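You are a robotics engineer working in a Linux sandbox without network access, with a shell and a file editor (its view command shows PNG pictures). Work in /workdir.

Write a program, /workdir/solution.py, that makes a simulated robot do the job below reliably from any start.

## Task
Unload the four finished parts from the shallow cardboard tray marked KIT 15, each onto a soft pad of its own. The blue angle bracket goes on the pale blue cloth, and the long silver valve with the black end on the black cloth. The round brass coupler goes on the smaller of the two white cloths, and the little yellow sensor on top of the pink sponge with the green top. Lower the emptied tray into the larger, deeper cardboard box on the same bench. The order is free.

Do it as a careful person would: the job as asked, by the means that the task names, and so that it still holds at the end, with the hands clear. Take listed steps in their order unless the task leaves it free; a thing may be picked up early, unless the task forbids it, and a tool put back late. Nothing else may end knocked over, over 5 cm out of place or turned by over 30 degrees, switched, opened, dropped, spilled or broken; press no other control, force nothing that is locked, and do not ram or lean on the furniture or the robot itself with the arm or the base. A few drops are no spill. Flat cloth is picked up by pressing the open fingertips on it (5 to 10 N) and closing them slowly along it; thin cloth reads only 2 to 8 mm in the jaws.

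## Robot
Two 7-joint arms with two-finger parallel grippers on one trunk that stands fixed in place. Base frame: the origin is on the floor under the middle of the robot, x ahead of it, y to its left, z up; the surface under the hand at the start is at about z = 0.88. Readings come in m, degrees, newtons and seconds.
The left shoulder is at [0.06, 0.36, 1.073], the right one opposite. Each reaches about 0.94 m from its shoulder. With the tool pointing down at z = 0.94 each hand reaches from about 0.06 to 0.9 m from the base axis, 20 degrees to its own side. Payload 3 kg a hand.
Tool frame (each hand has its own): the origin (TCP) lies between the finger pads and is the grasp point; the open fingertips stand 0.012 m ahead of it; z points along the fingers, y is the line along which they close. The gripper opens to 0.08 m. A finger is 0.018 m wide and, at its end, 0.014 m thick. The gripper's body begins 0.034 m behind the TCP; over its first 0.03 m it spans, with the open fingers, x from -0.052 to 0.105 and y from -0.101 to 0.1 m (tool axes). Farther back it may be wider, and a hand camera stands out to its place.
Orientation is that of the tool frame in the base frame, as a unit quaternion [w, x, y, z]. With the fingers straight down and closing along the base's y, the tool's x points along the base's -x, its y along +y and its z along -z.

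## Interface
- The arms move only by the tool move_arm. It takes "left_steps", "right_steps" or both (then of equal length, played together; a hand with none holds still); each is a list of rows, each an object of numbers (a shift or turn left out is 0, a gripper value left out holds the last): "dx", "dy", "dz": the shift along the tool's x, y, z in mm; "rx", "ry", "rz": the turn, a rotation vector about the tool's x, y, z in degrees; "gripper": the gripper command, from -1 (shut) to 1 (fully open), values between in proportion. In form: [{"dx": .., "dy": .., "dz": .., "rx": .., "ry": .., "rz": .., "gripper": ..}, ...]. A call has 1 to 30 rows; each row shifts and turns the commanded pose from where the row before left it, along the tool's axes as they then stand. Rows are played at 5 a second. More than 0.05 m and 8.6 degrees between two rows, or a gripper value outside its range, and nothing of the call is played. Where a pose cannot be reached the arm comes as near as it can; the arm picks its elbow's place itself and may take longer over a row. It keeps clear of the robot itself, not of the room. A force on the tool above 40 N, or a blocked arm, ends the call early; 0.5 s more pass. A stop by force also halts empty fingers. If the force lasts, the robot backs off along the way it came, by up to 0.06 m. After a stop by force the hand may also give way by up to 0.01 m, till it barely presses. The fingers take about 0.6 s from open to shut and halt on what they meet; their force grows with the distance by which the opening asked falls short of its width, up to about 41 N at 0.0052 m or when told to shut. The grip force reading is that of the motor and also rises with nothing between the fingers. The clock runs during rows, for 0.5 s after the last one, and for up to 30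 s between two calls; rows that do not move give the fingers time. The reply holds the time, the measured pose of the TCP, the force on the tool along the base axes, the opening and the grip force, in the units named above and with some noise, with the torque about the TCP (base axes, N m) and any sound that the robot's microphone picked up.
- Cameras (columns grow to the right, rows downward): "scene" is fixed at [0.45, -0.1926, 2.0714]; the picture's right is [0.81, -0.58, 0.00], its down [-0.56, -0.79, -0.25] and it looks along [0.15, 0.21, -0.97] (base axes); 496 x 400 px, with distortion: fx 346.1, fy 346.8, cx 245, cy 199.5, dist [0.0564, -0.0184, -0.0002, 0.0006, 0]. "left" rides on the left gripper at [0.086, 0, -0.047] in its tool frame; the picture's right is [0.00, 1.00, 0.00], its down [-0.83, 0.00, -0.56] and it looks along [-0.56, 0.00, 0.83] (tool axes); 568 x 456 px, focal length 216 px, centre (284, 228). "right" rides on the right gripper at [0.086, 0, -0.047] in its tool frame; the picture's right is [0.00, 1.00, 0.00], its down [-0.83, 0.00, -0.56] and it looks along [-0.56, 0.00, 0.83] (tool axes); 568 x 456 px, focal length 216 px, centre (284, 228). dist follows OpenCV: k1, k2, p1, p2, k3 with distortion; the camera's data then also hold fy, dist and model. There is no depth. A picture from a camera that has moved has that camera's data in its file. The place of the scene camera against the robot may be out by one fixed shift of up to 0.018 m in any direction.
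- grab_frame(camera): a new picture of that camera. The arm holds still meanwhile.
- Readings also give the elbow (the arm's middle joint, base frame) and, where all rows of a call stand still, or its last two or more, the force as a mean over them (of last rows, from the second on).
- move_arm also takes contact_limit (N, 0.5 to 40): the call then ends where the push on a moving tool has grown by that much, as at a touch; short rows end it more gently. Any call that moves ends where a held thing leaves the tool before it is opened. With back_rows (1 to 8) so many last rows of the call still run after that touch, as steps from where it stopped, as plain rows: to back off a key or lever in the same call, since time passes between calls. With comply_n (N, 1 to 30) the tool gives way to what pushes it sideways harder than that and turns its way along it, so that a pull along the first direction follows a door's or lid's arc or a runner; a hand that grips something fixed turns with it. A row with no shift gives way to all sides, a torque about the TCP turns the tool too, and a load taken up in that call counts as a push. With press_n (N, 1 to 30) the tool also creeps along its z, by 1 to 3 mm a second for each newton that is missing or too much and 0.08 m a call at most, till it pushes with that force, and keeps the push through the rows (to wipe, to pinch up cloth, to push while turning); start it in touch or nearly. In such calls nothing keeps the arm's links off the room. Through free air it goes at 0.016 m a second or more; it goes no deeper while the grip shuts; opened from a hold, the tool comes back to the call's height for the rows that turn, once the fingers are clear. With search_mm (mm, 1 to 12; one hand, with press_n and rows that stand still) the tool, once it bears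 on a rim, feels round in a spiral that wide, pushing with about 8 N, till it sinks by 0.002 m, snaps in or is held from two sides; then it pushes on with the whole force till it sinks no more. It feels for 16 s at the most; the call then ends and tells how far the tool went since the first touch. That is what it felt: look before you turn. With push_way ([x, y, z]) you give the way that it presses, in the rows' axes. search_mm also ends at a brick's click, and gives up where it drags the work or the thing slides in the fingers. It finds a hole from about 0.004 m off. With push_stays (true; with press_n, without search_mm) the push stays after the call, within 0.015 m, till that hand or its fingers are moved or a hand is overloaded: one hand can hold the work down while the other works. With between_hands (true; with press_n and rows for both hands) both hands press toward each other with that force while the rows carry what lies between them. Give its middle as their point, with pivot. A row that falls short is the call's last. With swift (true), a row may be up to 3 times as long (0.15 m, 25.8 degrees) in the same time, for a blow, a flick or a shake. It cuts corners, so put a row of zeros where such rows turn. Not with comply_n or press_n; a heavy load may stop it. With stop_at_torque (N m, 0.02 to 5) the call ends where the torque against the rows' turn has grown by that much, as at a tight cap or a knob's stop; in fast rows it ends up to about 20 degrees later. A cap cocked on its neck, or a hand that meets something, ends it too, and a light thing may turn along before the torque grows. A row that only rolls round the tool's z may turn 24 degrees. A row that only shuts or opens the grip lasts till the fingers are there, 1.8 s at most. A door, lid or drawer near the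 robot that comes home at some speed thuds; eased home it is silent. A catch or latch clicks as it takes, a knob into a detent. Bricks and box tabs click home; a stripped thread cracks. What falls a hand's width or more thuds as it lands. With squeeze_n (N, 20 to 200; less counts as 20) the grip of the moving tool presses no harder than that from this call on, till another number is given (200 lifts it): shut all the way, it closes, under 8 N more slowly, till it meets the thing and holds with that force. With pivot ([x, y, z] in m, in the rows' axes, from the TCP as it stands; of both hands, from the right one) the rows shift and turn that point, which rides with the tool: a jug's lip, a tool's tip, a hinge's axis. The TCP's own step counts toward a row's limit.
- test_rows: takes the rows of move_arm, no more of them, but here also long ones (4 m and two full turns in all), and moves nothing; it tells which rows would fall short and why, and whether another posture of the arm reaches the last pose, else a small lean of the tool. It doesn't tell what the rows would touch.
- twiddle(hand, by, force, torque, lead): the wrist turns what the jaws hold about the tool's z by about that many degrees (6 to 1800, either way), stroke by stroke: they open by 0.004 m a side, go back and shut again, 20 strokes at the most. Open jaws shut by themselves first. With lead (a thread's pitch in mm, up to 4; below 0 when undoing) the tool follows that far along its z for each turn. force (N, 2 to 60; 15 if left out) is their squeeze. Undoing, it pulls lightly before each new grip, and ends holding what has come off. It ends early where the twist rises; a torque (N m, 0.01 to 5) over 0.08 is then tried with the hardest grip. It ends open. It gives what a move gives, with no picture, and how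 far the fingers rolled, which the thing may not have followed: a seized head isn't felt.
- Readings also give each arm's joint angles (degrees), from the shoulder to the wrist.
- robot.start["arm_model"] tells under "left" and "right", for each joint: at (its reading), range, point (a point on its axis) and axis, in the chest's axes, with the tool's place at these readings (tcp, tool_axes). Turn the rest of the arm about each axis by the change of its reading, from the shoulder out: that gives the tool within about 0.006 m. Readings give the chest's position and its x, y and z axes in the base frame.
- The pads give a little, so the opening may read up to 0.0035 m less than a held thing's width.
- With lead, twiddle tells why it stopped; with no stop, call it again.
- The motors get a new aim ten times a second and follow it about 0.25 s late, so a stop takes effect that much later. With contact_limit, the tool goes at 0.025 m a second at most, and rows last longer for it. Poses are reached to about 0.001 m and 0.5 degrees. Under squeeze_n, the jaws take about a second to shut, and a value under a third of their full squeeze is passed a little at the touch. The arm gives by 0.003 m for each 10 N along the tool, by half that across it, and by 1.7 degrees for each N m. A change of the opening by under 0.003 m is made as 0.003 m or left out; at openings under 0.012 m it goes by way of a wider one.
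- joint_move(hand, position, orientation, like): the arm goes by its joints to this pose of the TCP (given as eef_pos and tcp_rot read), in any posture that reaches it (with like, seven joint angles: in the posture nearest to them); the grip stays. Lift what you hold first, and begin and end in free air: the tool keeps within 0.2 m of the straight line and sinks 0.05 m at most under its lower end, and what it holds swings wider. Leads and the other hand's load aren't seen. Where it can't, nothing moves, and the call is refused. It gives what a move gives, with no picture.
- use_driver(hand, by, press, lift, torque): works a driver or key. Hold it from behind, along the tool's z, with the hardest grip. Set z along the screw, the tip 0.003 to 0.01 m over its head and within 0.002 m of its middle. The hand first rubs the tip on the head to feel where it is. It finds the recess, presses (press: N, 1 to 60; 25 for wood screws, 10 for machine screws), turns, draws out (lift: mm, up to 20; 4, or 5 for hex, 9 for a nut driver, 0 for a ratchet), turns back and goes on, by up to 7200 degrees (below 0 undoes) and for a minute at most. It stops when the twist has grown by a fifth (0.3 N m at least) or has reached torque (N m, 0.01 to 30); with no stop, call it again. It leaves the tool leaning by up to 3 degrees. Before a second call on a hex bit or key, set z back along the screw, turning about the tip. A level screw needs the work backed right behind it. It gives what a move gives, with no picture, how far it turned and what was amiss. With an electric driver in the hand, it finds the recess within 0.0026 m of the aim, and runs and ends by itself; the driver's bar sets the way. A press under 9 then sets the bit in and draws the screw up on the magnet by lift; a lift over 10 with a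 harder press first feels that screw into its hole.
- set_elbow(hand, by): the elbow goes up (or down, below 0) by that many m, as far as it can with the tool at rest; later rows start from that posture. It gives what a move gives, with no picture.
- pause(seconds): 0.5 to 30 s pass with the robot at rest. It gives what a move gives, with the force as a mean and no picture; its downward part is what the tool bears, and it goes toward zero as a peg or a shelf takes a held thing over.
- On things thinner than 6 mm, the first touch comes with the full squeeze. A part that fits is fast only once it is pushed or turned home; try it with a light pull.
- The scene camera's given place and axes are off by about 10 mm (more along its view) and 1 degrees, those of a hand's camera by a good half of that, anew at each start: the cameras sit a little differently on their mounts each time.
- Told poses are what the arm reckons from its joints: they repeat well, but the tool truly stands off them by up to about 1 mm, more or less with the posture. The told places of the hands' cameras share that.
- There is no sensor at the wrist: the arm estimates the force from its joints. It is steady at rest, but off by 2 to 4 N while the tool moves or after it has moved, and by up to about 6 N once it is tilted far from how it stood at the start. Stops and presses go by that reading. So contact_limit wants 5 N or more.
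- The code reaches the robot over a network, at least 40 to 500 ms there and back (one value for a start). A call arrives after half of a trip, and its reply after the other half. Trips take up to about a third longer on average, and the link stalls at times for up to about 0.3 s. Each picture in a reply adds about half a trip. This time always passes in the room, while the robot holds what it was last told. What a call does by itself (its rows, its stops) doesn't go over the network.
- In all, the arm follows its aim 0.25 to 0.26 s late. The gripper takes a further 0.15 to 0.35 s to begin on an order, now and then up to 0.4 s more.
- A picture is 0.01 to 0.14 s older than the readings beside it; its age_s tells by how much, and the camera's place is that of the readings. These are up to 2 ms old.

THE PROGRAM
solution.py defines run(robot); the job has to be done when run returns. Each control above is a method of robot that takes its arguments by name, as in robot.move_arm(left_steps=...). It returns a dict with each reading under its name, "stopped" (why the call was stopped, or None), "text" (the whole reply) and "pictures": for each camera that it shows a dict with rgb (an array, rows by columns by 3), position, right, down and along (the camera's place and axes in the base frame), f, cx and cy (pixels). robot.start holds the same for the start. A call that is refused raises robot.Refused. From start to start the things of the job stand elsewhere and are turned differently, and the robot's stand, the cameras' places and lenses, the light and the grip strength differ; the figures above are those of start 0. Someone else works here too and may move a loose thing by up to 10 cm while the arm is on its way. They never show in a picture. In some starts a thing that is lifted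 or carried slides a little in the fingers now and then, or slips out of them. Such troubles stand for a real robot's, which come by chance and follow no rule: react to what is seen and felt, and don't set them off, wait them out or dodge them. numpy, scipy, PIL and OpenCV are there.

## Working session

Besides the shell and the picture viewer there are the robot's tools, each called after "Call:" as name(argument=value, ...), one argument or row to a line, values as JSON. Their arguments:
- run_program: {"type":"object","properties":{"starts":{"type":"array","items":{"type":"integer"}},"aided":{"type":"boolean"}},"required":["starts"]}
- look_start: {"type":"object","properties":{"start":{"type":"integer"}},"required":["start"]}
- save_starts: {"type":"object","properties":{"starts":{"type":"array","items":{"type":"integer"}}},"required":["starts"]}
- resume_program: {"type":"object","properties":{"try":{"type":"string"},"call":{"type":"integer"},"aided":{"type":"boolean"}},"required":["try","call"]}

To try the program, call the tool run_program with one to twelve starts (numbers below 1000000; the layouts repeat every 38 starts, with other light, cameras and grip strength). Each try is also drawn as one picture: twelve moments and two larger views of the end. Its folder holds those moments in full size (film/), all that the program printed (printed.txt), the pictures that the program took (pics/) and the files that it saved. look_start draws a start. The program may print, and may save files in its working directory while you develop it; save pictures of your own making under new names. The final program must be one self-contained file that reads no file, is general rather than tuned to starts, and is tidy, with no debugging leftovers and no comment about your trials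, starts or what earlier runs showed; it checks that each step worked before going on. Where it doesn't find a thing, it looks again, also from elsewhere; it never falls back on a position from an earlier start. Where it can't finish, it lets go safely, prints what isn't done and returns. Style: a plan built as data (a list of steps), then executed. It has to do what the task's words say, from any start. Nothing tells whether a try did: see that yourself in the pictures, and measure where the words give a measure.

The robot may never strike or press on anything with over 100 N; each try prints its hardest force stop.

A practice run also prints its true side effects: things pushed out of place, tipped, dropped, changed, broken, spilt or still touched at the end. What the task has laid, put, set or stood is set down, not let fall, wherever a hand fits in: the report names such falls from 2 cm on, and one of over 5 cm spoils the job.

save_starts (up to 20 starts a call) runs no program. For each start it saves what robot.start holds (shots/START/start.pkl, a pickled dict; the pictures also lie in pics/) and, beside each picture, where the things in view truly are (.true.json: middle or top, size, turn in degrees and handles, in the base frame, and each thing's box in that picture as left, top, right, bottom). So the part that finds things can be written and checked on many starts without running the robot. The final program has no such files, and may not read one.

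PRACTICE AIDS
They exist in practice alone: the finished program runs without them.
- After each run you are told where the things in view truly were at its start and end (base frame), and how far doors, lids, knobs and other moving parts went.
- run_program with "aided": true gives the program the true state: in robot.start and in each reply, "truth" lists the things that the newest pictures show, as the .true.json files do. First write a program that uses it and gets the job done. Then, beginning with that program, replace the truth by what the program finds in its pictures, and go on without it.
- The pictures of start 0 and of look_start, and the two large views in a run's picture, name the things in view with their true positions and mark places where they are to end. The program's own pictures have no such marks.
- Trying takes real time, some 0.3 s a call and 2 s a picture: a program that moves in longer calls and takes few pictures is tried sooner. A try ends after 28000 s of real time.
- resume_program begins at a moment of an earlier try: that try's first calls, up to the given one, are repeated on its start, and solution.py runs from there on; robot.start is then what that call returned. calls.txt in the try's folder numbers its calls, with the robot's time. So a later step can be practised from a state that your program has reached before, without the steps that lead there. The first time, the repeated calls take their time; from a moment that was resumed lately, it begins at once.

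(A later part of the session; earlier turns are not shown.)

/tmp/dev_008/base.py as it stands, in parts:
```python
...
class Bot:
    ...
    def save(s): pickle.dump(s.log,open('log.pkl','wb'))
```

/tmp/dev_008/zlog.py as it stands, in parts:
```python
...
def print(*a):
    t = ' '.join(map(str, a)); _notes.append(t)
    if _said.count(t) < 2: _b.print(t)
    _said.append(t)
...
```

View /workdir/runs/027_start32/film.png

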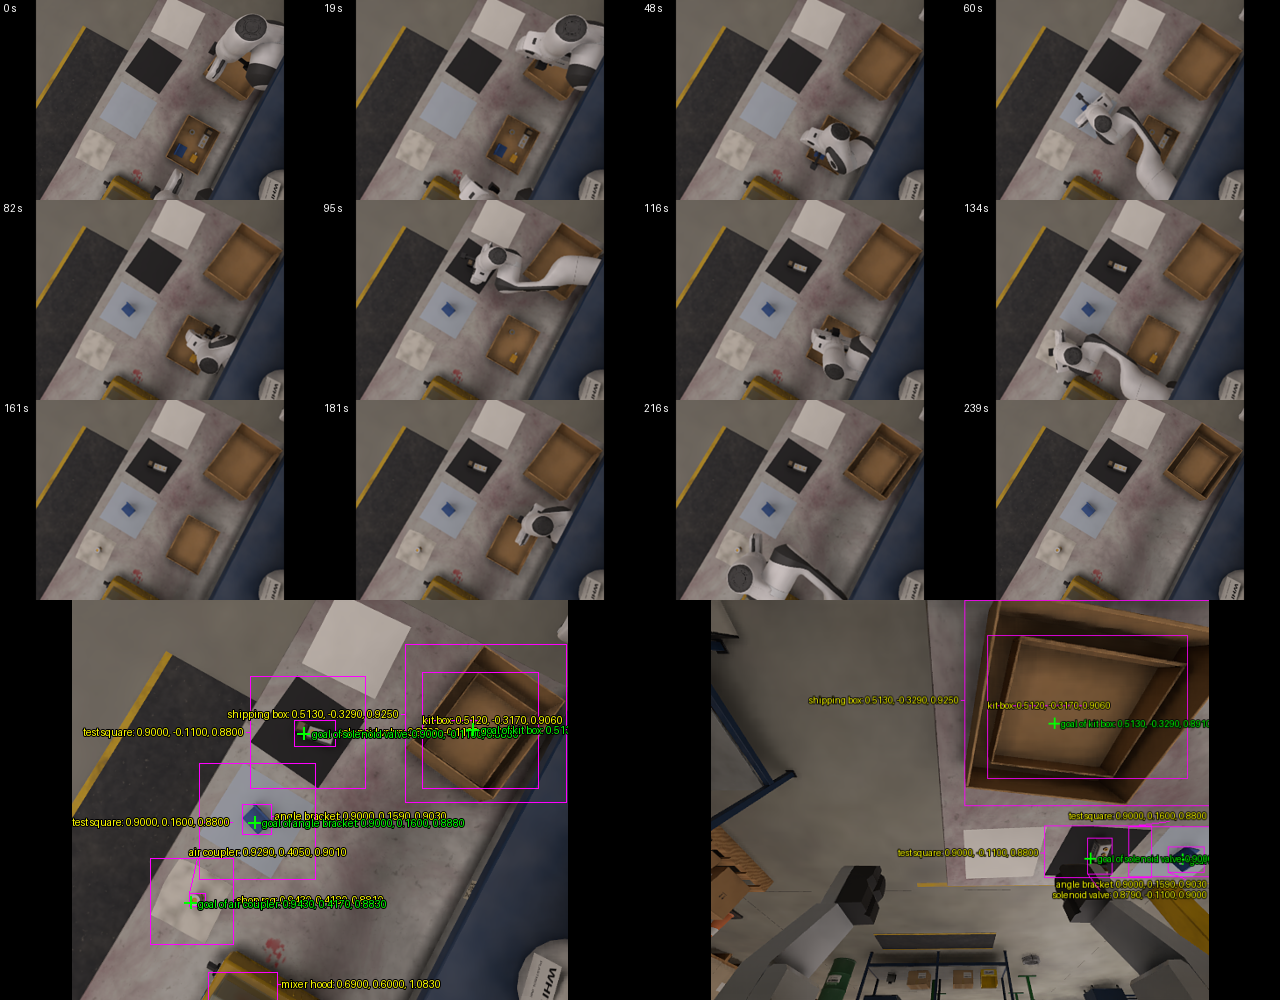

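View /workdir/runs/027_start31/film.png

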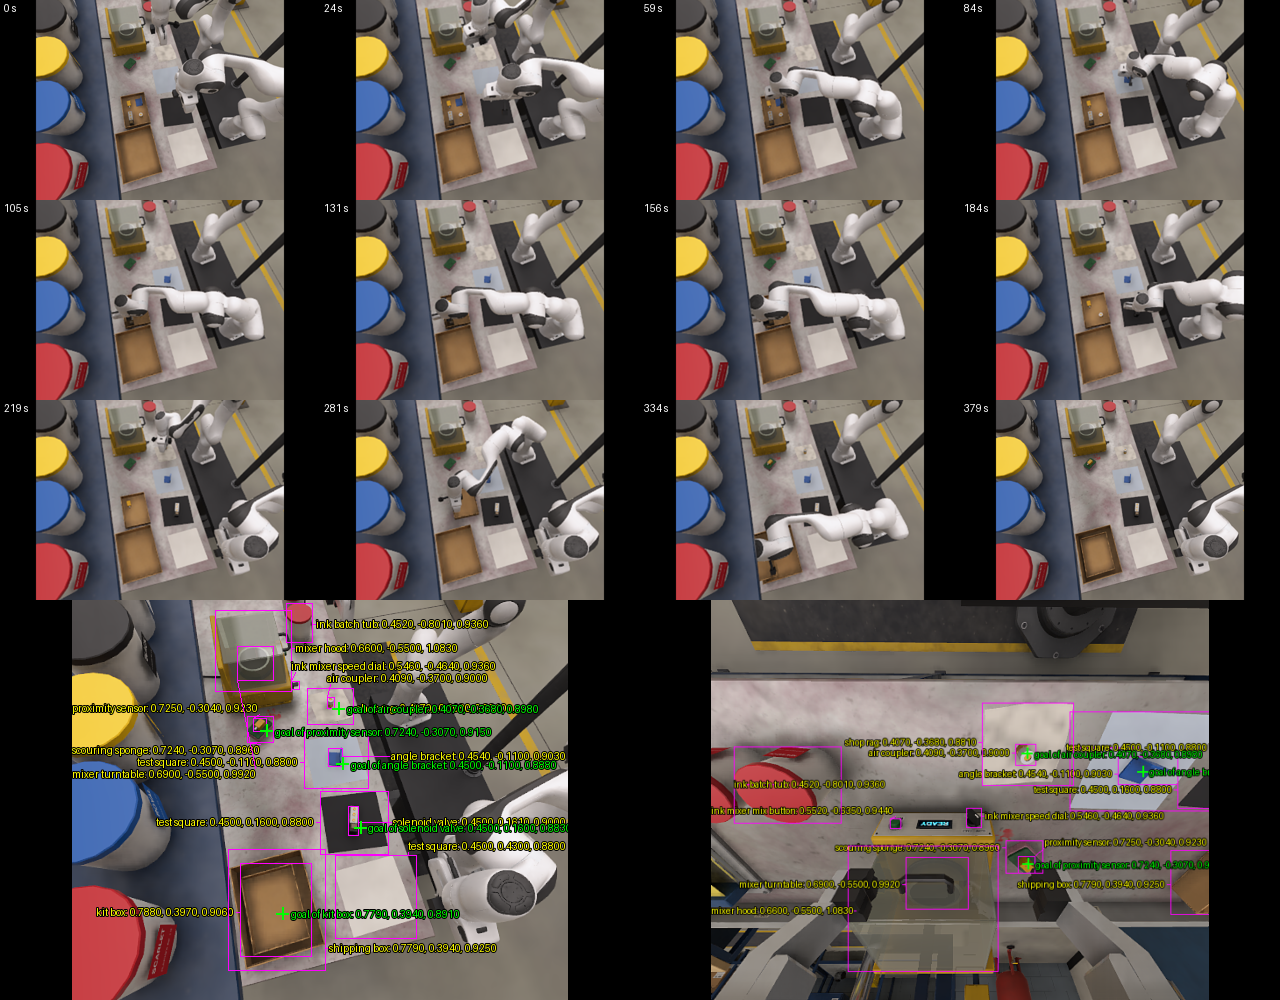

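View /workdir/runs/027_start35/film.png

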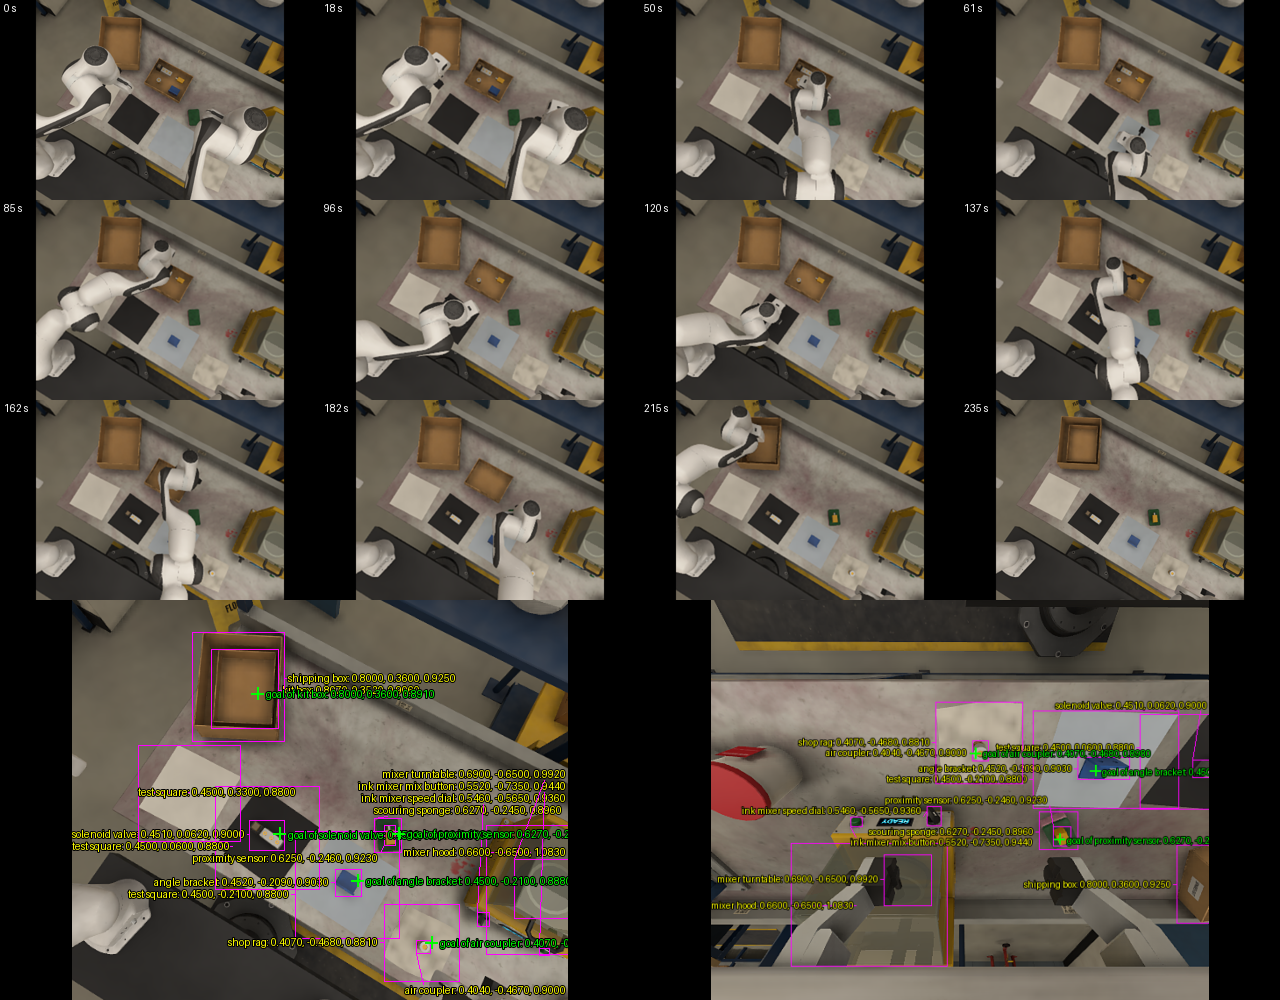

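```bash
cd /workdir && ls runs/027_start32 runs/027_start32/film runs/027_start32/pics | head -90; cat runs/027_start31/calls.txt | head -170 | cut -c1-110
```

```text
runs/027_start32:
calls.txt
film
film.png
pics
printed.txt
solution.py

runs/027_start32/film:
00_0s.png
01_19s.png
02_48s.png
03_60s.png
04_82s.png
05_95s.png
06_116s.png
07_134s.png
08_161s.png
09_181s.png
10_216s.png
11_239s.png

runs/027_start32/pics:
000_left.json
000_left.png
000_right.json
000_right.png
000_scene.json
000_scene.png
002_left.json
002_left.png
005_left.json
005_left.png
007_right.json
007_right.png
010_right.json
010_right.png
015_left.json
015_left.png
023_left.json
023_left.png
033_left.json
033_left.png
039_right.json
039_right.png
048_right.json
048_right.png
057_right.json
057_right.png
063_left.json
063_left.png
071_left.json
071_left.png
079_left.json
079_left.png
084_left.json
084_left.png
091_left.json
091_left.png
100_left.json
100_left.png
104_right.json
104_right.png
111_right.json
111_right.png
120_right.json
120_right.png
124_left.json
124_left.png
128_left.json
128_left.png
133_right.json
133_right.png
137_left.json
137_left.png
1 1.3 s move_arm
2 3.2 s move_arm
3 6.5 s joint_move
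4 7.1 s grab_frame
5 13.1 s joint_move
6 13.6 s grab_frame
7 17.4 s joint_move
8 17.9 s grab_frame
9 23.9 s joint_move
10 24.4 s grab_frame
11 39.6 s joint_move
12 42.5 s joint_move
13 43.0 s grab_frame
14 49.9 s joint_move
15 50.4 s grab_frame
16 59.1 s joint_move
17 60.9 s move_arm
18 61.3 s grab_frame
19 62.9 s move_arm
20 65.9 s move_arm
21 67.6 s move_arm
22 69.4 s move_arm
23 72.3 s joint_move
24 72.8 s grab_frame
25 74.4 s move_arm
26 77.5 s move_arm
27 80.5 s move_arm
28 82.2 s pause
29 83.8 s move_arm
30 85.5 s move_arm
31 86.0 s grab_frame
32 91.8 s joint_move
33 93.4 s move_arm
34 93.9 s grab_frame
35 95.5 s move_arm
36 98.7 s move_arm
37 100.8 s move_arm
38 103.1 s move_arm
39 104.8 s pause
40 106.4 s move_arm
41 108.1 s move_arm
42 113.1 s joint_move
43 114.8 s move_arm
44 115.3 s grab_frame
45 119.1 s joint_move
46 119.6 s grab_frame
47 130.7 s joint_move
48 132.6 s move_arm
49 133.0 s grab_frame
50 134.6 s move_arm
51 137.7 s move_arm
52 139.8 s move_arm
53 141.4 s move_arm
54 143.0 s pause
55 144.9 s move_arm
56 146.7 s move_arm
57 150.2 s joint_move
58 151.8 s move_arm
59 152.3 s grab_frame
60 156.0 s joint_move
61 156.5 s grab_frame
62 162.6 s joint_move
63 164.2 s move_arm
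64 164.7 s grab_frame
65 166.3 s move_arm
66 169.5 s move_arm
67 171.7 s move_arm
68 173.4 s move_arm
69 177.1 s joint_move
70 177.6 s grab_frame
71 179.2 s move_arm
72 181.6 s move_arm
73 184.3 s move_arm
74 186.1 s pause
75 187.7 s move_arm
76 189.4 s move_arm
77 189.9 s grab_frame
78 197.1 s joint_move
79 201.1 s joint_move
80 202.9 s move_arm
81 203.4 s grab_frame
82 205.1 s move_arm
83 208.1 s move_arm
84 210.4 s move_arm
85 212.2 s move_arm
86 217.5 s joint_move
87 218.8 s joint_move
88 219.3 s grab_frame
89 220.8 s joint_move
90 222.1 s move_arm
91 224.5 s move_arm
92 227.2 s move_arm
93 229.0 s pause
94 230.6 s move_arm
95 232.3 s move_arm
96 232.8 s grab_frame
97 237.0 s joint_move
98 241.2 s joint_move
99 242.8 s move_arm
100 243.2 s grab_frame
101 250.8 s joint_move
102 252.6 s move_arm
103 253.0 s grab_frame
104 256.9 s move_arm
105 259.9 s move_arm
106 261.5 s move_arm
107 266.1 s move_arm
108 268.1 s move_arm
109 270.7 s move_arm
110 274.5 s joint_move
111 276.7 s move_arm
112 277.1 s grab_frame
113 281.2 s joint_move
114 282.9 s move_arm
115 283.5 s grab_frame
116 285.1 s move_arm
117 288.2 s move_arm
118 290.3 s move_arm
119 292.1 s move_arm
120 295.3 s joint_move
121 295.8 s grab_frame
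122 298.2 s move_arm
123 300.6 s move_arm
124 303.7 s move_arm
125 305.4 s pause
126 307.0 s move_arm
127 308.9 s move_arm
128 309.4 s grab_frame
129 313.8 s joint_move
130 316.4 s joint_move
131 319.3 s joint_move
132 320.9 s move_arm
133 321.4 s grab_frame
134 323.8 s move_arm
135 326.8 s move_arm
136 328.4 s move_arm
137 331.1 s move_arm
138 334.2 s joint_move
139 334.7 s grab_frame
140 337.8 s joint_move
141 339.1 s move_arm
142 343.8 s move_arm
143 346.1 s move_arm
144 347.6 s move_arm
145 349.9 s move_arm
146 350.4 s grab_frame
147 354.1 s joint_move
148 357.6 s joint_move
149 358.9 s joint_move
150 359.5 s grab_frame
151 363.4 s joint_move
152 365.1 s joint_move
153 365.5 s grab_frame
154 371.0 s joint_move
155 371.6 s grab_frame
156 374.9 s joint_move
157 375.4 s grab_frame
158 378.8 s joint_move
```

```bash
cd /workdir && python - <<'E'
from PIL import Image
d='runs/027_start32/pics/'
n=['091_left','100_left','124_left','128_left','137_left','133_right']
s=Image.new('RGB',(568*3,456*2))
for i,k in enumerate(n): s.paste(Image.open(d+k+'.png'),(568*(i%3),456*(i//3)))
s.save('tmp/a.png')
E
```

```text
(no output)
```

View /workdir/tmp/a.png

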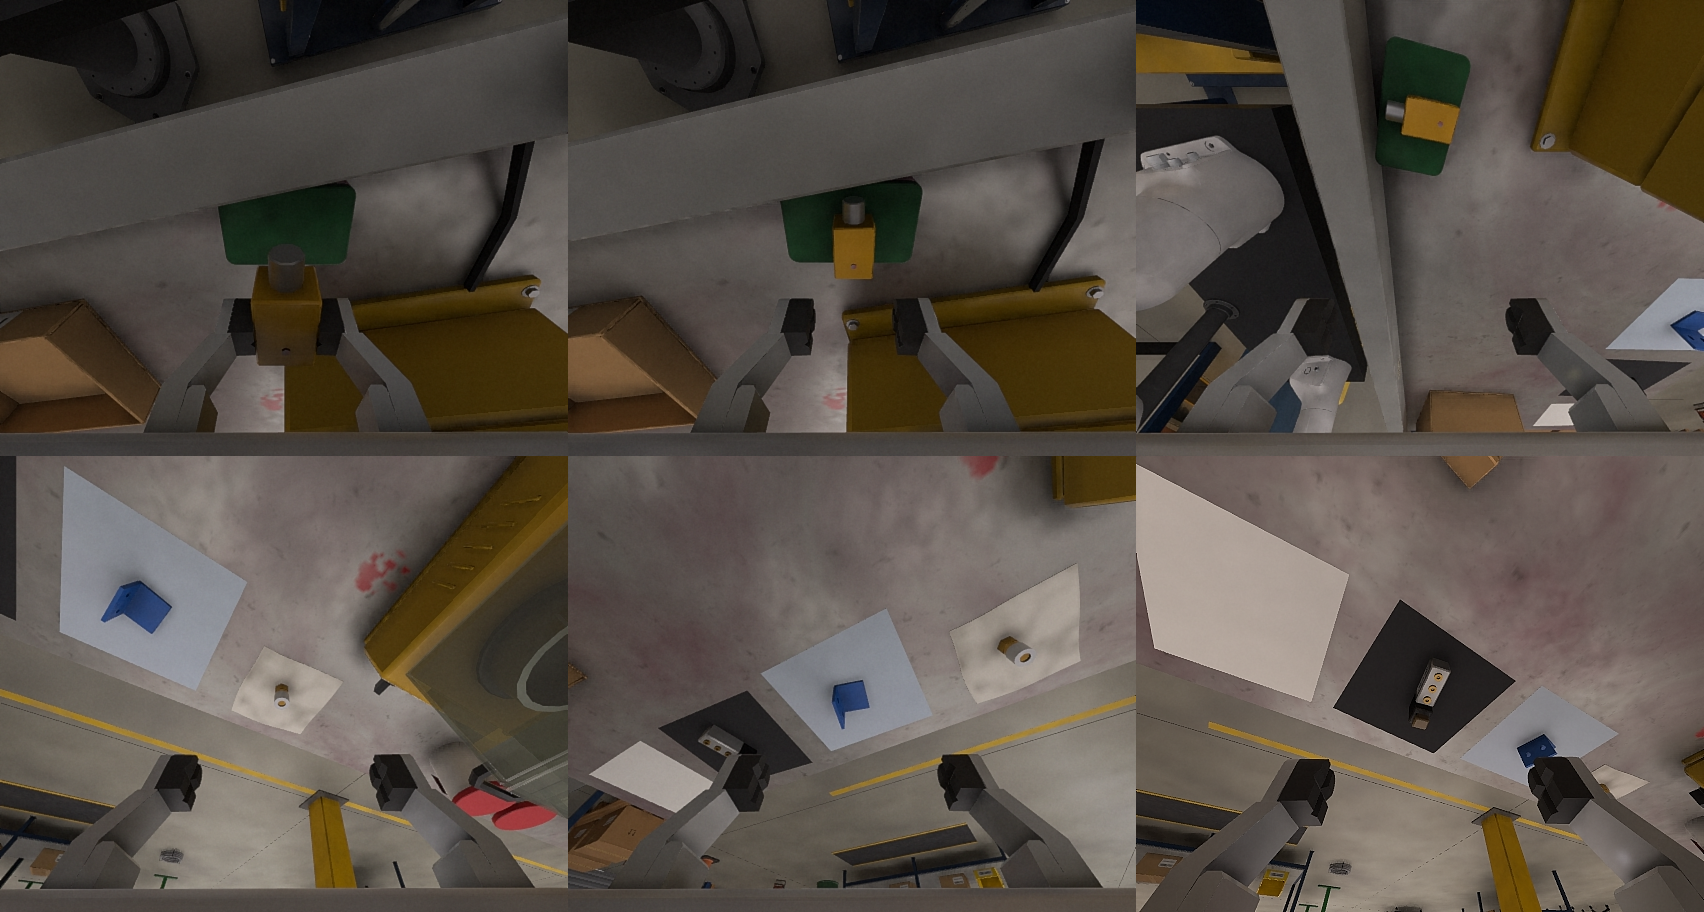

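```bash
cd /workdir && sed -n 1230,1520p solution.py
```

```text
    def whereabouts(self, name):
        """Where a thing was last seen or, a part not seen yet, where the tray is. None if that is not known."""
        anchor = 'tray' if name in PARTS and name not in self.things else name
        return self.middle(anchor) if anchor in self.things else None

    def candidates(self, name, views, near):
        """First guesses for a thing from the pictures, near a point or else anywhere, in each way it can lie."""
        shape, spots = SHAPES[name], bench_spots(self.things['mixer'], 0.03)
        area = np.c_[spots.min(0), spots.max(0)][:2] if near is None else near[:2, None] + (-0.26, 0.26)
        taken = [(self.things[other], SHAPES[other]) for other in ('mixer', *LOOK_ALIKES.get(name, ()))
                 if self.knows(other) and not (name in self.things and self.covers(other, self.middle(name)))]
        count = 3 if name in PARTS else 6
        return [self.settled(name, pose) for rest in shape.rests
                for pose in guesses(views, shape, rest, area, count, taken)]

    def is_possible(self, name, pose):
        """Whether a pose is on the bench and, for a part, not within another part."""
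        middle = apply(pose, SHAPES[name].middle[None])
        rivals = [other for other in PARTS if name in PARTS and other != name and self.knows(other)]
        return is_bare({other: self.things[other] for other in ('mixer', *rivals)}, middle, 0.003)[0]

    def sightings(self, name, views, near):
        """Fits of a thing in new places, each with a handicap that favours plain ways to lie."""
        shape, others, guessed = SHAPES[name], self.blocks(name), self.candidates(name, views, near)
        leaning = [leaning_guess(views, shape, near) for _ in range(5 * (name in self.fallen and len(views) > 1))]
        for guess in guessed + [self.settled(name, pose) for pose in leaning]:
            yield fit(views, shape, guess, others, reaches_for(name)), 0.06 * (guess[2, 2] < 0.9)
        for guess in leaning:
            yield fit(views, shape, guess, others, freedoms=IN_SPACE), 0.14

    def locate(self, name, views, near=None):
        """Find a thing in the views, around its whereabouts or a given point. Tells whether it was seen."""
        near = self.whereabouts(name) if near is None else near
        bar = ELSEWHERE.match + STRICTNESS[name] * (1.2 if name in self.fallen else 1)
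        options, certain = [], False
        if name in self.things:
            sighting = fit(views, SHAPES[name], self.things[name], self.blocks(name), reaches_for(name))
            stayed = gap(self.things[name], sighting.pose)[0] < 0.012 and self.knows(name)
            if sighting.seen > STILL_THERE.seen and sighting.match > (STILL_THERE.match if stayed else bar):
                options = [(sighting.match + 0.1 * stayed, sighting.pose)]
                certain = stayed and sighting.match > CERTAIN.match + STRICTNESS[name]
        if not certain:
            options += [(match - handicap, pose) for (pose, match, seen), handicap in self.sightings(name, views, near)
                        if seen > ELSEWHERE.seen and match > bar and self.is_possible(name, pose)]
        if options:
            self.things[name] = max(options, key=lambda option: option[0])[1]
            self.doubtful.discard(name)
            self.fresh.add(name)
        return bool(options)

    def update(self, view, wanted=(), held=None):
        """Bring up to date the things that the view shows well, and the wanted ones if it shows them at all."""
        eye = view.pose()[:3, 3]
        for name in SEARCH_ORDER:
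            if name in self.things and name != held and name not in self.fallen & self.doubtful:
                offset = eye - self.middle(name)
                if name in wanted or np.linalg.norm(offset) < 0.3 + SHAPES[name].radius and unit(offset)[2] > 0.6:
                    seen = judge([view], SHAPES[name], self.things[name], self.blocks(name)).seen
                    if seen > (STILL_THERE.seen + 0.05 if name in wanted else 0.6) and not self.locate(name, [view]):
                        self.doubtful.add(name)

    def holds(self, step):
        """Whether the step's thing is known to lie on, or in, its goal."""
        if not all(map(self.knows, step)) or self.leans(step.thing) or self.is_tipped(step.thing):
            return False
        border = 0.085 if step.thing == 'tray' else 0.3 * SHAPES[step.goal].high[:2].min()
        return self.covers(step.goal, self.middle(step.thing), border)

    def landings(self, hold, goal):
        """Poses in which a held thing may be set down at a goal, and their costs."""
        if goal == 'box':
            return landings_in_box(hold, self.things[goal])
        if goal in SHAPES:
            return landings_on_pad(hold, goal, self.things[goal])
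        poses, costs = landings_aside(hold, self.things)
        return (np.r_[[hold.origin], poses], np.r_[0, costs + 5]) if goal == BACK else (poses, costs)

    def cargo(self):
        return [name for name in PARTS if name in self.things and self.covers('tray', self.middle(name))]

    def is_unloaded(self):
        return all(name in self.things for name in PARTS) and not self.cargo()


# ----------------------------------------------------------------------------------------- the job

Step = namedtuple('Step', 'thing goal')
PLAN = [
    Step('bracket', 'blue cloth'),
    Step('valve', 'black cloth'),
    Step('coupler', 'small white cloth'),
    Step('sensor', 'sponge'),
    Step('tray', 'box'),
]
ATTEMPTS, ROUNDS, DETOURS, SLIDES = 5, 4, 6, 4
# Costs of a transfer: worth pulling the tray nearer for, worth dragging the part for; of a stop to grip it anew.
AWKWARD, HARD, DETOUR = 5.5, 8, 20
# Forces (N): of a light press, a touch, something in the way, something in the way of a slide; the grip's limit.
PRESS, TOUCH, BUMP, DRAG, SQUEEZE = 4, 6, 9, 20, 200
# How far the box may stand from where it stood before the tray fell, and how far it is slid back at most.
SHOVE = 0.04
# Up to this height of the TCP the wrist passes under the shelf with room to spare.
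HEADROOM = BENCH + 0.35

# A thing's way to a goal: the grip and the hold with which it is carried.
Transfer = namedtuple('Transfer', 'cost grip hold goal')


class Job:
    """Carries out the steps of the plan, checking each move by sight and by feel."""

    def __init__(self, robot):
        self.robot, self.bench = robot, Bench()
        self.arms = [Arm(robot, side) for side in ('left', 'right')]
        self.parking, self.eyes, self.missed_grips, self.box_before_fall = {}, {}, [], None
        self.detours, self.slides, self.visits = Counter(), Counter(), Counter()

    # Moving about

    def other(self, arm):
        return self.arms[arm is self.arms[0]]

    def parked(self, arm):
        if arm not in self.parking:
            self.parking[arm] = parking_place(arm, Room({'mixer': self.bench.things['mixer']}))
        return self.parking[arm].above if self.parking[arm] else arm.joints

    def room(self, arm, *ignored):
        """What an arm has to keep clear of while the other one is parked."""
        other = self.other(arm)
        return Room(self.bench.without(arm.hold and arm.hold.name, *ignored), other.bulk(self.parked(other)))

    def travel(self, arm, posture):
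        """Move to a posture. If there is a way round, a part is not carried over what it could be lost in."""
        if np.abs(posture - arm.joints).max() > np.radians(3):
            other, held = self.other(arm), arm.hold and arm.hold.name
            room = Room(self.bench.without(held), other.bulk(other.joints))
            shunned = [(SHAPES[name], self.bench.things[name]) for name in ('box', 'mixer') if held in PARTS]
            way = shunned and route(arm, room, posture, shunned) or route(arm, room, posture)
            if not way:
                arm.dead_ends.append(posture)
                raise Trouble(f'the {arm.side} arm has no clear way')
            for joints in way:
                arm.swing(joints)

    def park(self, arm):
        self.travel(arm, self.parked(arm))

    def approach(self, stance):
        self.park(self.other(stance.arm))
        self.travel(stance.arm, stance.above)

    def effort(self, stance):
        """The cost of a stance, with that of first parking the other arm."""
        other = stance and self.other(stance.arm)
        return cost_of(stance) + 0.5 * bool(other and np.abs(other.joints - self.parked(other)).max() > 0.1)

    # Looking

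    def look_round(self, arm, rolls):
        """Pictures with the last joint alone set to each of the angles, which leaves the arm where it is."""
        views = []
        for roll in np.clip(rolls, arm.low[6] + 0.12, arm.high[6] - 0.12):
            with reported():
                arm.swing(np.r_[arm.joints[:6], roll])
            views.append(arm.look())
        return views

    def survey(self):
        """Look all round without moving the arms about, as the room is not known yet; calibrate on what is seen."""
        views = [View(self.robot.start['pictures'][arm.side], arm.camera, arm.opening) for arm in self.arms]
        ahead = [arm.joints[6] for arm in self.arms]
        for arm in self.arms:
            if arm.pose[2, 3] > HEADROOM:
                arm.line(raised(arm.pose, HEADROOM - arm.pose[2, 3]))
        for angles in ((100, -100), (-50, 50)):
            for arm, roll in zip(self.arms, ahead):
                views += self.look_round(arm, roll + np.radians(angles))
                own = [view for view in views if view.camera is arm.camera]
                arm.camera.balance(own)
                align_on_pads(arm.camera, own)
            self.calibrate(views)
            mixer, evidence = guess_mixer(views)
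            if evidence > 8:
                break
        else:
            raise Trouble('the ink mixer, which tells where the bench stands, is not in sight')
        self.bench.things['mixer'] = mixer
        for names in (SEARCH_ORDER[:5], SEARCH_ORDER):
            for name in names:
                self.bench.locate(name, views)
            self.calibrate(views)
        self.bench.things['mixer'] = fit(views, SHAPES['mixer'], mixer, freedoms=np.eye(6)[:2]).pose
        for name in SEARCH_ORDER:
            if not self.bench.knows(name) and name != 'large white cloth':
                with reported():
                    self.find(name, views)

    def calibrate(self, views):
        things = {name: self.bench.things[name] for name in SEARCH_ORDER[:5] if self.bench.knows(name)}
        calibrate([arm.camera for arm in self.arms], views, things, self.bench.blocks)
        self.bench.things.update(things)

    def look(self, arm, *wanted):
        view = arm.look()
        if arm.hold:
            self.check_seat(arm, view)
            view.blank_out(SHAPES[arm.hold.name], self.bench.things[arm.hold.name])
        self.bench.update(view, wanted, arm.hold and arm.hold.name)
        return view

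    def look_at(self, point, height, eyes=(), facing=Z):
        """Take a picture of a point from above, away from the given places; with a loaded hand, if there is one."""
        arms = [arm for arm in self.arms if arm.hold] or self.arms
        stance = min((viewpoint(arm, self.room(arm), point, height, eyes, facing) for arm in arms), key=self.effort)
        if not stance:
            return None
        self.approach(stance)
        if not stance.arm.hold and stance.arm.opening < FULL_OPENING - 0.005:
            stance.arm.set_fingers(FULL_OPENING)
        return self.look(stance.arm)

    def find(self, name, earlier=()):
        """Look for a thing where it was last seen, then at the nearest stretches of bench not seen yet.

        It takes two views to tell how a fallen thing lies."""
        bench, views, eyes = self.bench, [], self.eyes.setdefault(name, [])
        least = 2 if name in bench.fallen else 1
        spots = bench_spots(bench.things['mixer'], 0.05) + 0.02 * Z
        last = bench.whereabouts(name)
        centre, targets = (BETWEEN_ARMS, []) if last is None else (last, [last * (1, 1, 0) + (BENCH + 0.05) * Z] * 2)
        open_spots = spots[np.linalg.norm(spots - centre, axis=1).argsort()]
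        open_spots = open_spots[is_bare({'mixer': bench.things['mixer']}, open_spots, 0.02)]
        for _ in range(12):
            for view in [*earlier, *views]:
                open_spots = open_spots[~self.shows(view, open_spots)] if len(open_spots) else open_spots
            if not targets and not len(open_spots):
                break
            target, open_spots = (targets.pop(), open_spots) if targets else (open_spots[0], open_spots[1:])
            view = self.look_at(target, 0.17 + SHAPES[name].radius * 0.8, eyes[-4:])
            if view:
                views.append(view)
                eyes.append(view.pose()[:3, 3])
                if len(views) >= least and (bench.locate(name, views, target)
                                            or len(views) > least and bench.locate(name, views[-least:], target)):
                    return
        raise Trouble(f'the {name} was not found')

    def shows(self, view, points):
        """Which of the points the view shows well."""
        eye = view.pose()[:3, 3]
        in_picture = cv2.erode(view.unobstructed(), np.ones((31, 31)), borderValue=0)
        return ((sample(in_picture, view.project(points).clip(-9, 2000)) > 0.5) & (unit(eye - points)[:, 2] > 0.7)
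                & ~Room(self.bench.without(*PARTS, 'sponge', *self.bench.doubtful)).hides(eye, points))

    def make_sure_of(self, *names):
        for name in names:
            if not self.bench.knows(name):
                self.find(name)

    def find_top(self):
        """See how the sensor lies, which its outline leaves open, by looking for the lamp on each of its long faces."""
        pose, unseen = self.bench.things['sensor'], []
        rolls = [shifted(SHAPES['sensor'], pose, np.r_[0, 0, 0, k * np.pi / 2 * pose[:3, 0]]) @ pose for k in range(4)]
        for roll in rolls[:1] + sorted(rolls[1:], key=lambda roll: -roll[2, 2]):
            view = self.look_at(apply(roll, LAMP + 0.004 * Z)[0], 0.11, facing=roll[:3, 2])
            if view and lamp_contrast(view, roll) > 0.2:
                break
            unseen += [] if view else [roll]
        else:
            roll = (unseen or rolls)[0]
        leans = self.bench.leans('sensor')
        self.bench.things['sensor'] = roll if leans else self.bench.settled('sensor', roll)

    def check_seat(self, arm, view):
        """See how the held thing sits now: it may have slid down or turned between the pads."""
        shape, pose, closing = SHAPES[arm.hold.name], arm.pose @ arm.hold.inside, arm.pose[:3, 1]
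        slid = fit([view], shape, pose, (), (12, 8, 5, 3), np.array([[*Z, 0, 0, 0], [0, 0, 0, *closing]]))
        if slid.match > max(judge([view], shape, pose).match + 0.25, ELSEWHERE.match):
            pose = slid.pose
            arm.hold = arm.hold._replace(inside=np.linalg.inv(arm.pose) @ pose)
        self.bench.things[arm.hold.name] = pose

    # Choosing

    def best_transfer(self, name, goal):
        """The grip with which a thing is most easily taken up and set down: at its goal or, failing that, aside."""
        options = [(grip.cost + self.bad_luck(grip), grip, hold) for arm in self.arms
                   for grip, hold in grips(arm, self.room(arm), name, self.bench.things[name])]
        places, best = {goal: 0, ASIDE: DETOUR} if self.detours[name] < DETOURS else {goal: 0}, None
```

```bash
cd /workdir && sed -n 1520,1800p solution.py
```

```text
        places, best = {goal: 0, ASIDE: DETOUR} if self.detours[name] < DETOURS else {goal: 0}, None
        for place, (cost, grip, hold) in product(places, sorted(options, key=lambda option: option[0])):
            cost += places[place]
            if cost < cost_of(best):
                room, landings = self.room(grip.arm, name), self.bench.landings(hold, place)
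                landing = set_down(grip.arm, room, hold, landings, cost_of(best) - cost)
                best = min(best, Transfer(cost + cost_of(landing), grip, hold, place), key=cost_of)
        return best

    def bad_luck(self, grip):
        """A cost for trying a grip again that has failed."""
        return 1.5 * sum(np.abs(grip.pose - pose)[:3, 3].max() < 0.015 and gap(grip.pose, pose)[1] < 0.15
                         for pose in self.missed_grips)

    def cost_after(self, slide, step):
        """What a step's transfer would cost after a slide."""
        before = self.bench.things
        self.bench.things = before | {name: moved(before[name], slide.shift) for name in slide.names}
        cost, self.bench.things = cost_of(self.best_transfer(*step)), before
        return cost

    # Handling

    def take_hold(self, grip, hold):
        """Go to a grip, look once more, come down around the thing and close the fingers on it."""
        arm, name, handling = grip.arm, hold.name, HANDLING[hold.name]
        self.approach(grip)
        arm.set_fingers(hold.opening)
        self.look(arm, name)
        if not self.bench.knows(name):
            self.missed_grips.append(grip.pose)
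            raise Trouble(f'the {name} is no longer where it was')
        pose = self.bench.things[name]
        if name == 'coupler' and pose[2, 2] * hold.origin[2, 2] > 0.9:
            pose = frame(hold.origin[:3, :3], pose[:3, 3])
        target = pose @ np.linalg.inv(hold.inside)
        distance, angle = gap(target, grip.pose)
        hand = hand_spheres(hold.opening) - (0, 0, 0, 0.001)
        if (distance > 0.02 or angle > 0.3
                or self.room(arm, name).tool_clearance(target, jaw_spheres(hold.opening)) < -0.002
                or not best_stance(arm, self.room(arm), target, [0], hand, handling.rise)):
            raise Trouble(f'the {name} lies differently now')
        arm.line(raised(target, 0.05))
        if arm.line(target, contact_limit=BUMP):
            arm.set_fingers(0, squeeze_n=SQUEEZE)
            arm.hold = hold._replace(inside=np.linalg.inv(arm.pose) @ pose, origin=pose)
            if self.has_hold(arm) and arm.opening < hold.width + 0.004:
                self.bench.fresh.clear()
                return arm
        arm.hold = hold
        self.release(arm)
        self.bench.doubtful.add(name)
        self.missed_grips.append(target)
        raise Trouble(f'the grip on the {name} failed')

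    def has_hold(self, arm):
        return arm.opening > max(arm.hold.width - 0.009, 0.0004)

    def release(self, arm):
        """Open the fingers and draw the hand straight up."""
        hold, arm.hold = arm.hold, None
        arm.set_fingers(hold.opening)
        arm.line(raised(arm.pose, np.clip(BENCH + 0.16 - arm.pose[2, 3], 0, HANDLING[hold.name].rise)))

    def lose(self, arm):
        """Give up a hold, and note where the thing is to be looked for."""
        name = arm.hold.name
        self.bench.things[name] = self.bench.settled(name, arm.pose @ arm.hold.inside)
        self.bench.doubtful.add(name)
        self.release(arm)

    def check_hold(self, arm):
        """If the held thing has slipped out, give up this attempt."""
        if arm.stopped:
            arm.read(self.robot.pause(seconds=0.7))
        if not self.has_hold(arm):
            name = arm.hold.name
            if name == 'tray' and self.box_before_fall is None:
                self.box_before_fall = self.bench.middle('box')
            self.bench.fallen.add(name)
            self.lose(arm)
            raise Trouble(f'the {name} slipped out of the fingers')

    def lower(self, arm, target):
        """Lower the held thing till it rests. Tells whether it came to rest where it should."""
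        handling = HANDLING[arm.hold.name]
        arm.line(raised(target, handling.rise - 0.012))
        if not arm.stopped and arm.line(raised(target, 0.014), contact_limit=BUMP):
            for _ in range(2):
                arm.line(raised(target, -handling.overshoot), speed=0.012, contact_limit=TOUCH)
                if arm.pose[2, 3] < target[2, 3] + 0.005 or not self.has_hold(arm):
                    break
        touched, height = arm.stopped, arm.pose[2, 3] - target[2, 3]
        self.check_hold(arm)
        return height < 0.014 and bool(touched or not handling.overshoot)

    def try_landing(self, arm, goal):
        """Carry the held thing to its goal, see that the goal is still there, and lower it. Tells whether it rests."""
        name, watched = arm.hold.name, [goal] if goal in SHAPES else []
        self.check_hold(arm)
        self.make_sure_of(*watched)
        hold, before = arm.hold, dict(self.bench.things)
        stance = set_down(arm, self.room(arm), hold, self.bench.landings(hold, goal))
        if not stance:
            raise Trouble(f'the {name} cannot be set down as it is held')
        self.travel(arm, lookout(arm, self.room(arm), stance))
        self.look(arm, *watched)
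        if arm.hold is not hold or not all(map(self.bench.knows, watched)):
            return False
        target = stance.pose
        for other in watched:
            target = self.bench.things[other] @ np.linalg.inv(before[other]) @ target
        if gap(target, stance.pose)[0] > 0.008 or gap(target, stance.pose)[1] > 0.1:
            return False
        self.travel(arm, stance.above)
        if self.lower(arm, target):
            return True
        arm.line(raised(arm.pose, max(arm.tool_at(stance.above)[2, 3] - arm.pose[2, 3], 0)))
        self.bench.doubtful.update(watched)
        return False

    def put_down(self, arm, goal):
        name = arm.hold.name
        for _ in range(ATTEMPTS):
            try:
                if self.try_landing(arm, goal):
                    self.bench.things[name] = self.bench.settled(name, arm.pose @ arm.hold.inside)
                    self.bench.fallen.discard(name)
                    self.release(arm)
                    return
            except Trouble:
                if arm.hold:
                    self.check_hold(arm)
                raise
        raise Trouble(f'the {name} could not be set down')

    def let_go(self):
        """Put back whatever a hand still holds; if there is no way to, lower it onto what lies below."""
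        for arm in self.arms:
            if arm.hold:
                with reported():
                    self.put_down(arm, BACK)
            if arm.hold:
                arm.line(raised(arm.pose, BENCH - arm.pose[2, 3]), contact_limit=TOUCH)
                self.lose(arm)

    def drag(self, slide):
        """Slide a part with the shut fingertips pressed on its top. Tells the shift."""
        arm, press = slide.stance.arm, slide.stance.pose
        self.approach(slide.stance)
        arm.set_fingers(0)
        arm.line(raised(press, 0.025))
        arm.line(raised(press, -0.018), speed=0.02, contact_limit=TOUCH)
        start = arm.pose
        if arm.stopped and start[2, 3] < press[2, 3] + 0.003:
            arm.line(moved(start, slide.shift), speed=0.02, press_n=PRESS)
        shift = (arm.pose - start)[:3, 3]
        arm.line(raised(arm.pose, PART.rise))
        return shift

    def pull(self, slide):
        """Slide the tray or the box by one of its walls. Tells the shift."""
        arm = self.take_hold(slide.stance, slide.hold)
        start = arm.pose
        arm.line(moved(start, slide.shift), contact_limit=DRAG)
        shift = (arm.pose - start)[:3, 3]
        self.release(arm)
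        return shift

    def make_slide(self, slide):
        """Slide things along, and see where they have got to."""
        shift = self.pull(slide) if slide.hold else self.drag(slide)
        for name in slide.names:
            self.bench.things[name] = self.bench.settled(name, moved(self.bench.things[name], shift))
        self.bench.doubtful.add(slide.names[0])
        self.find(slide.names[0])

    def best_slide(self, step, cost):
        """The slide of the step's thing, or of the tray with it, after which its transfer costs least."""
        things, cargo, slides = self.bench.things, self.bench.cargo(), []
        if step.thing in ('tray', *cargo):
            slides.append(min((best_pull(arm, things, cargo) for arm in self.arms), key=cost_of))
        if step.thing in PARTS and cost > HARD and not self.bench.covers('sponge', self.bench.middle(step.thing)):
            press = min((best_press(arm, things, step.thing) for arm in self.arms), key=cost_of)
            slides += drags(press, things, step.thing) if press else []
        slides = [slide._replace(cost=self.cost_after(slide, step)) for slide in slides if slide]
        return min(slides, key=cost_of, default=None)

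    def ease(self, step, cost):
        """Make a slide if that makes the transfer cheaper. Tells whether it did.

        A thing that no single slide frees is slid toward the open, but only once the other steps have made room."""
        stuck = cost == np.inf
        slide = self.best_slide(step, cost) if stuck or self.slides[step.thing] < SLIDES else None
        if not slide or not (slide.cost < cost - 1 or stuck and self.visits[step.thing] > 1):
            return False
        self.slides[step.thing] += 1
        self.make_slide(slide)
        return True

    def move(self, step):
        """Carry a thing to its goal or, where no arm can do that well in one go, make it easier first."""
        transfer = self.best_transfer(*step)
        if cost_of(transfer) > AWKWARD and self.ease(step, cost_of(transfer)):
            return
        if not transfer:
            self.bench.doubtful.add(step.thing)
            raise Trouble(f'there is no way to carry the {step.thing} to the {step.goal}')
        arm = self.take_hold(transfer.grip, transfer.hold)
        arm.line(raised(arm.pose, HANDLING[step.thing].rise))
        self.put_down(arm, transfer.goal)
        if transfer.goal == ASIDE:
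            self.detours[step.thing] += 1
        self.look(arm, step.thing)

    def carry_out(self, step):
        """Do a step, unless it is done. A thing that fell onto its goal is taken up and set down properly."""
        upset = False
        self.visits[step.thing] += 1
        for attempt in range(ATTEMPTS + 1):
            with reported():
                self.let_go()
                self.make_sure_of('box', 'tray', *step)
                upset |= step.thing in self.bench.fallen or self.bench.is_tipped(step.thing)
                if upset and step.thing == 'sensor':
                    self.find_top()
                done = self.bench.holds(step) and (step.thing not in self.bench.fallen or attempt > 2)
                if done or attempt == ATTEMPTS or step.thing == 'tray' and not self.bench.is_unloaded():
                    return
                self.move(step)

    def undo_shove(self):
        """Slide the box back if the falling tray shoved it; only a little way, as someone else may have moved it."""
        if self.box_before_fall is None or not self.bench.holds(Step('tray', 'box')):
            return
        shift, self.box_before_fall = self.box_before_fall - self.bench.middle('box'), None
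        if np.linalg.norm(shift) > SHOVE:
            slide = min((best_return(arm, self.bench.things, SHOVE * unit(shift)) for arm in self.arms), key=cost_of)
            if not slide:
                raise Trouble('there is no way to slide the box back')
            self.make_slide(slide)

    def inspect(self, step):
        """Look at a finished step once more from above, unless it has been seen since the last move."""
        if self.bench.holds(step) and not self.bench.fresh.issuperset(step):
            view = self.look_at(self.bench.middle(step.goal) + 0.04 * Z, 0.13 + SHAPES[step.goal].radius * 0.8)
            if view:
                self.bench.update(view, step)

    def withdraw(self):
        self.let_go()
        for arm in self.arms:
            self.park(arm)


def run(robot):
    job = Job(robot)
    with reported():
        job.survey()
        for _ in range(ROUNDS):
            for step in PLAN:
                job.carry_out(step)
            with reported():
                job.undo_shove()
            for step in reversed(PLAN):
                with reported():
                    job.inspect(step)
            if all(map(job.bench.holds, PLAN)):
                break
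    if 'mixer' in job.bench.things:
        with reported():
            job.withdraw()
    for step in PLAN:
        print(f'{"done" if job.bench.holds(step) else "NOT done"}: {step.thing} to the {step.goal}')
```

```bash
cd /workdir && ls runs/027_start31/pics/*.png | xargs -n1 basename | tr '\n' ' '; python - <<'E'
from PIL import Image
import glob,os
d='runs/027_start31/pics/'
f=sorted(glob.glob(d+'*.png'))
f=[x for x in f if 38<=int(os.path.basename(x)[:3])<=95][:9]
print(f)
s=Image.new('RGB',(568*3,456*3))
for i,k in enumerate(f): s.paste(Image.open(k),(568*(i%3),456*(i//3)))
s.save('tmp/a.png')
E
```

```text
000_left.png 000_right.png 000_scene.png 005_left.png 008_left.png 010_right.png 013_right.png 017_left.png 020_left.png 024_left.png 032_left.png 041_left.png 045_left.png 058_left.png 060_left.png 065_left.png 077_left.png 080_left.png 083_left.png 091_left.png 099_left.png 104_right.png 112_right.png 122_right.png 126_right.png 130_right.png 140_right.png 144_right.png 150_right.png 158_right.png 164_left.png 171_left.png 178_left.png 183_right.png 186_right.png 188_right.png 191_right.png ['runs/027_start31/pics/041_left.png', 'runs/027_start31/pics/045_left.png', 'runs/027_start31/pics/058_left.png', 'runs/027_start31/pics/060_left.png', 'runs/027_start31/pics/065_left.png', 'runs/027_start31/pics/077_left.png', 'runs/027_start31/pics/080_left.png', 'runs/027_start31/pics/083_left.png', 'runs/027_start31/pics/091_left.png']
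```

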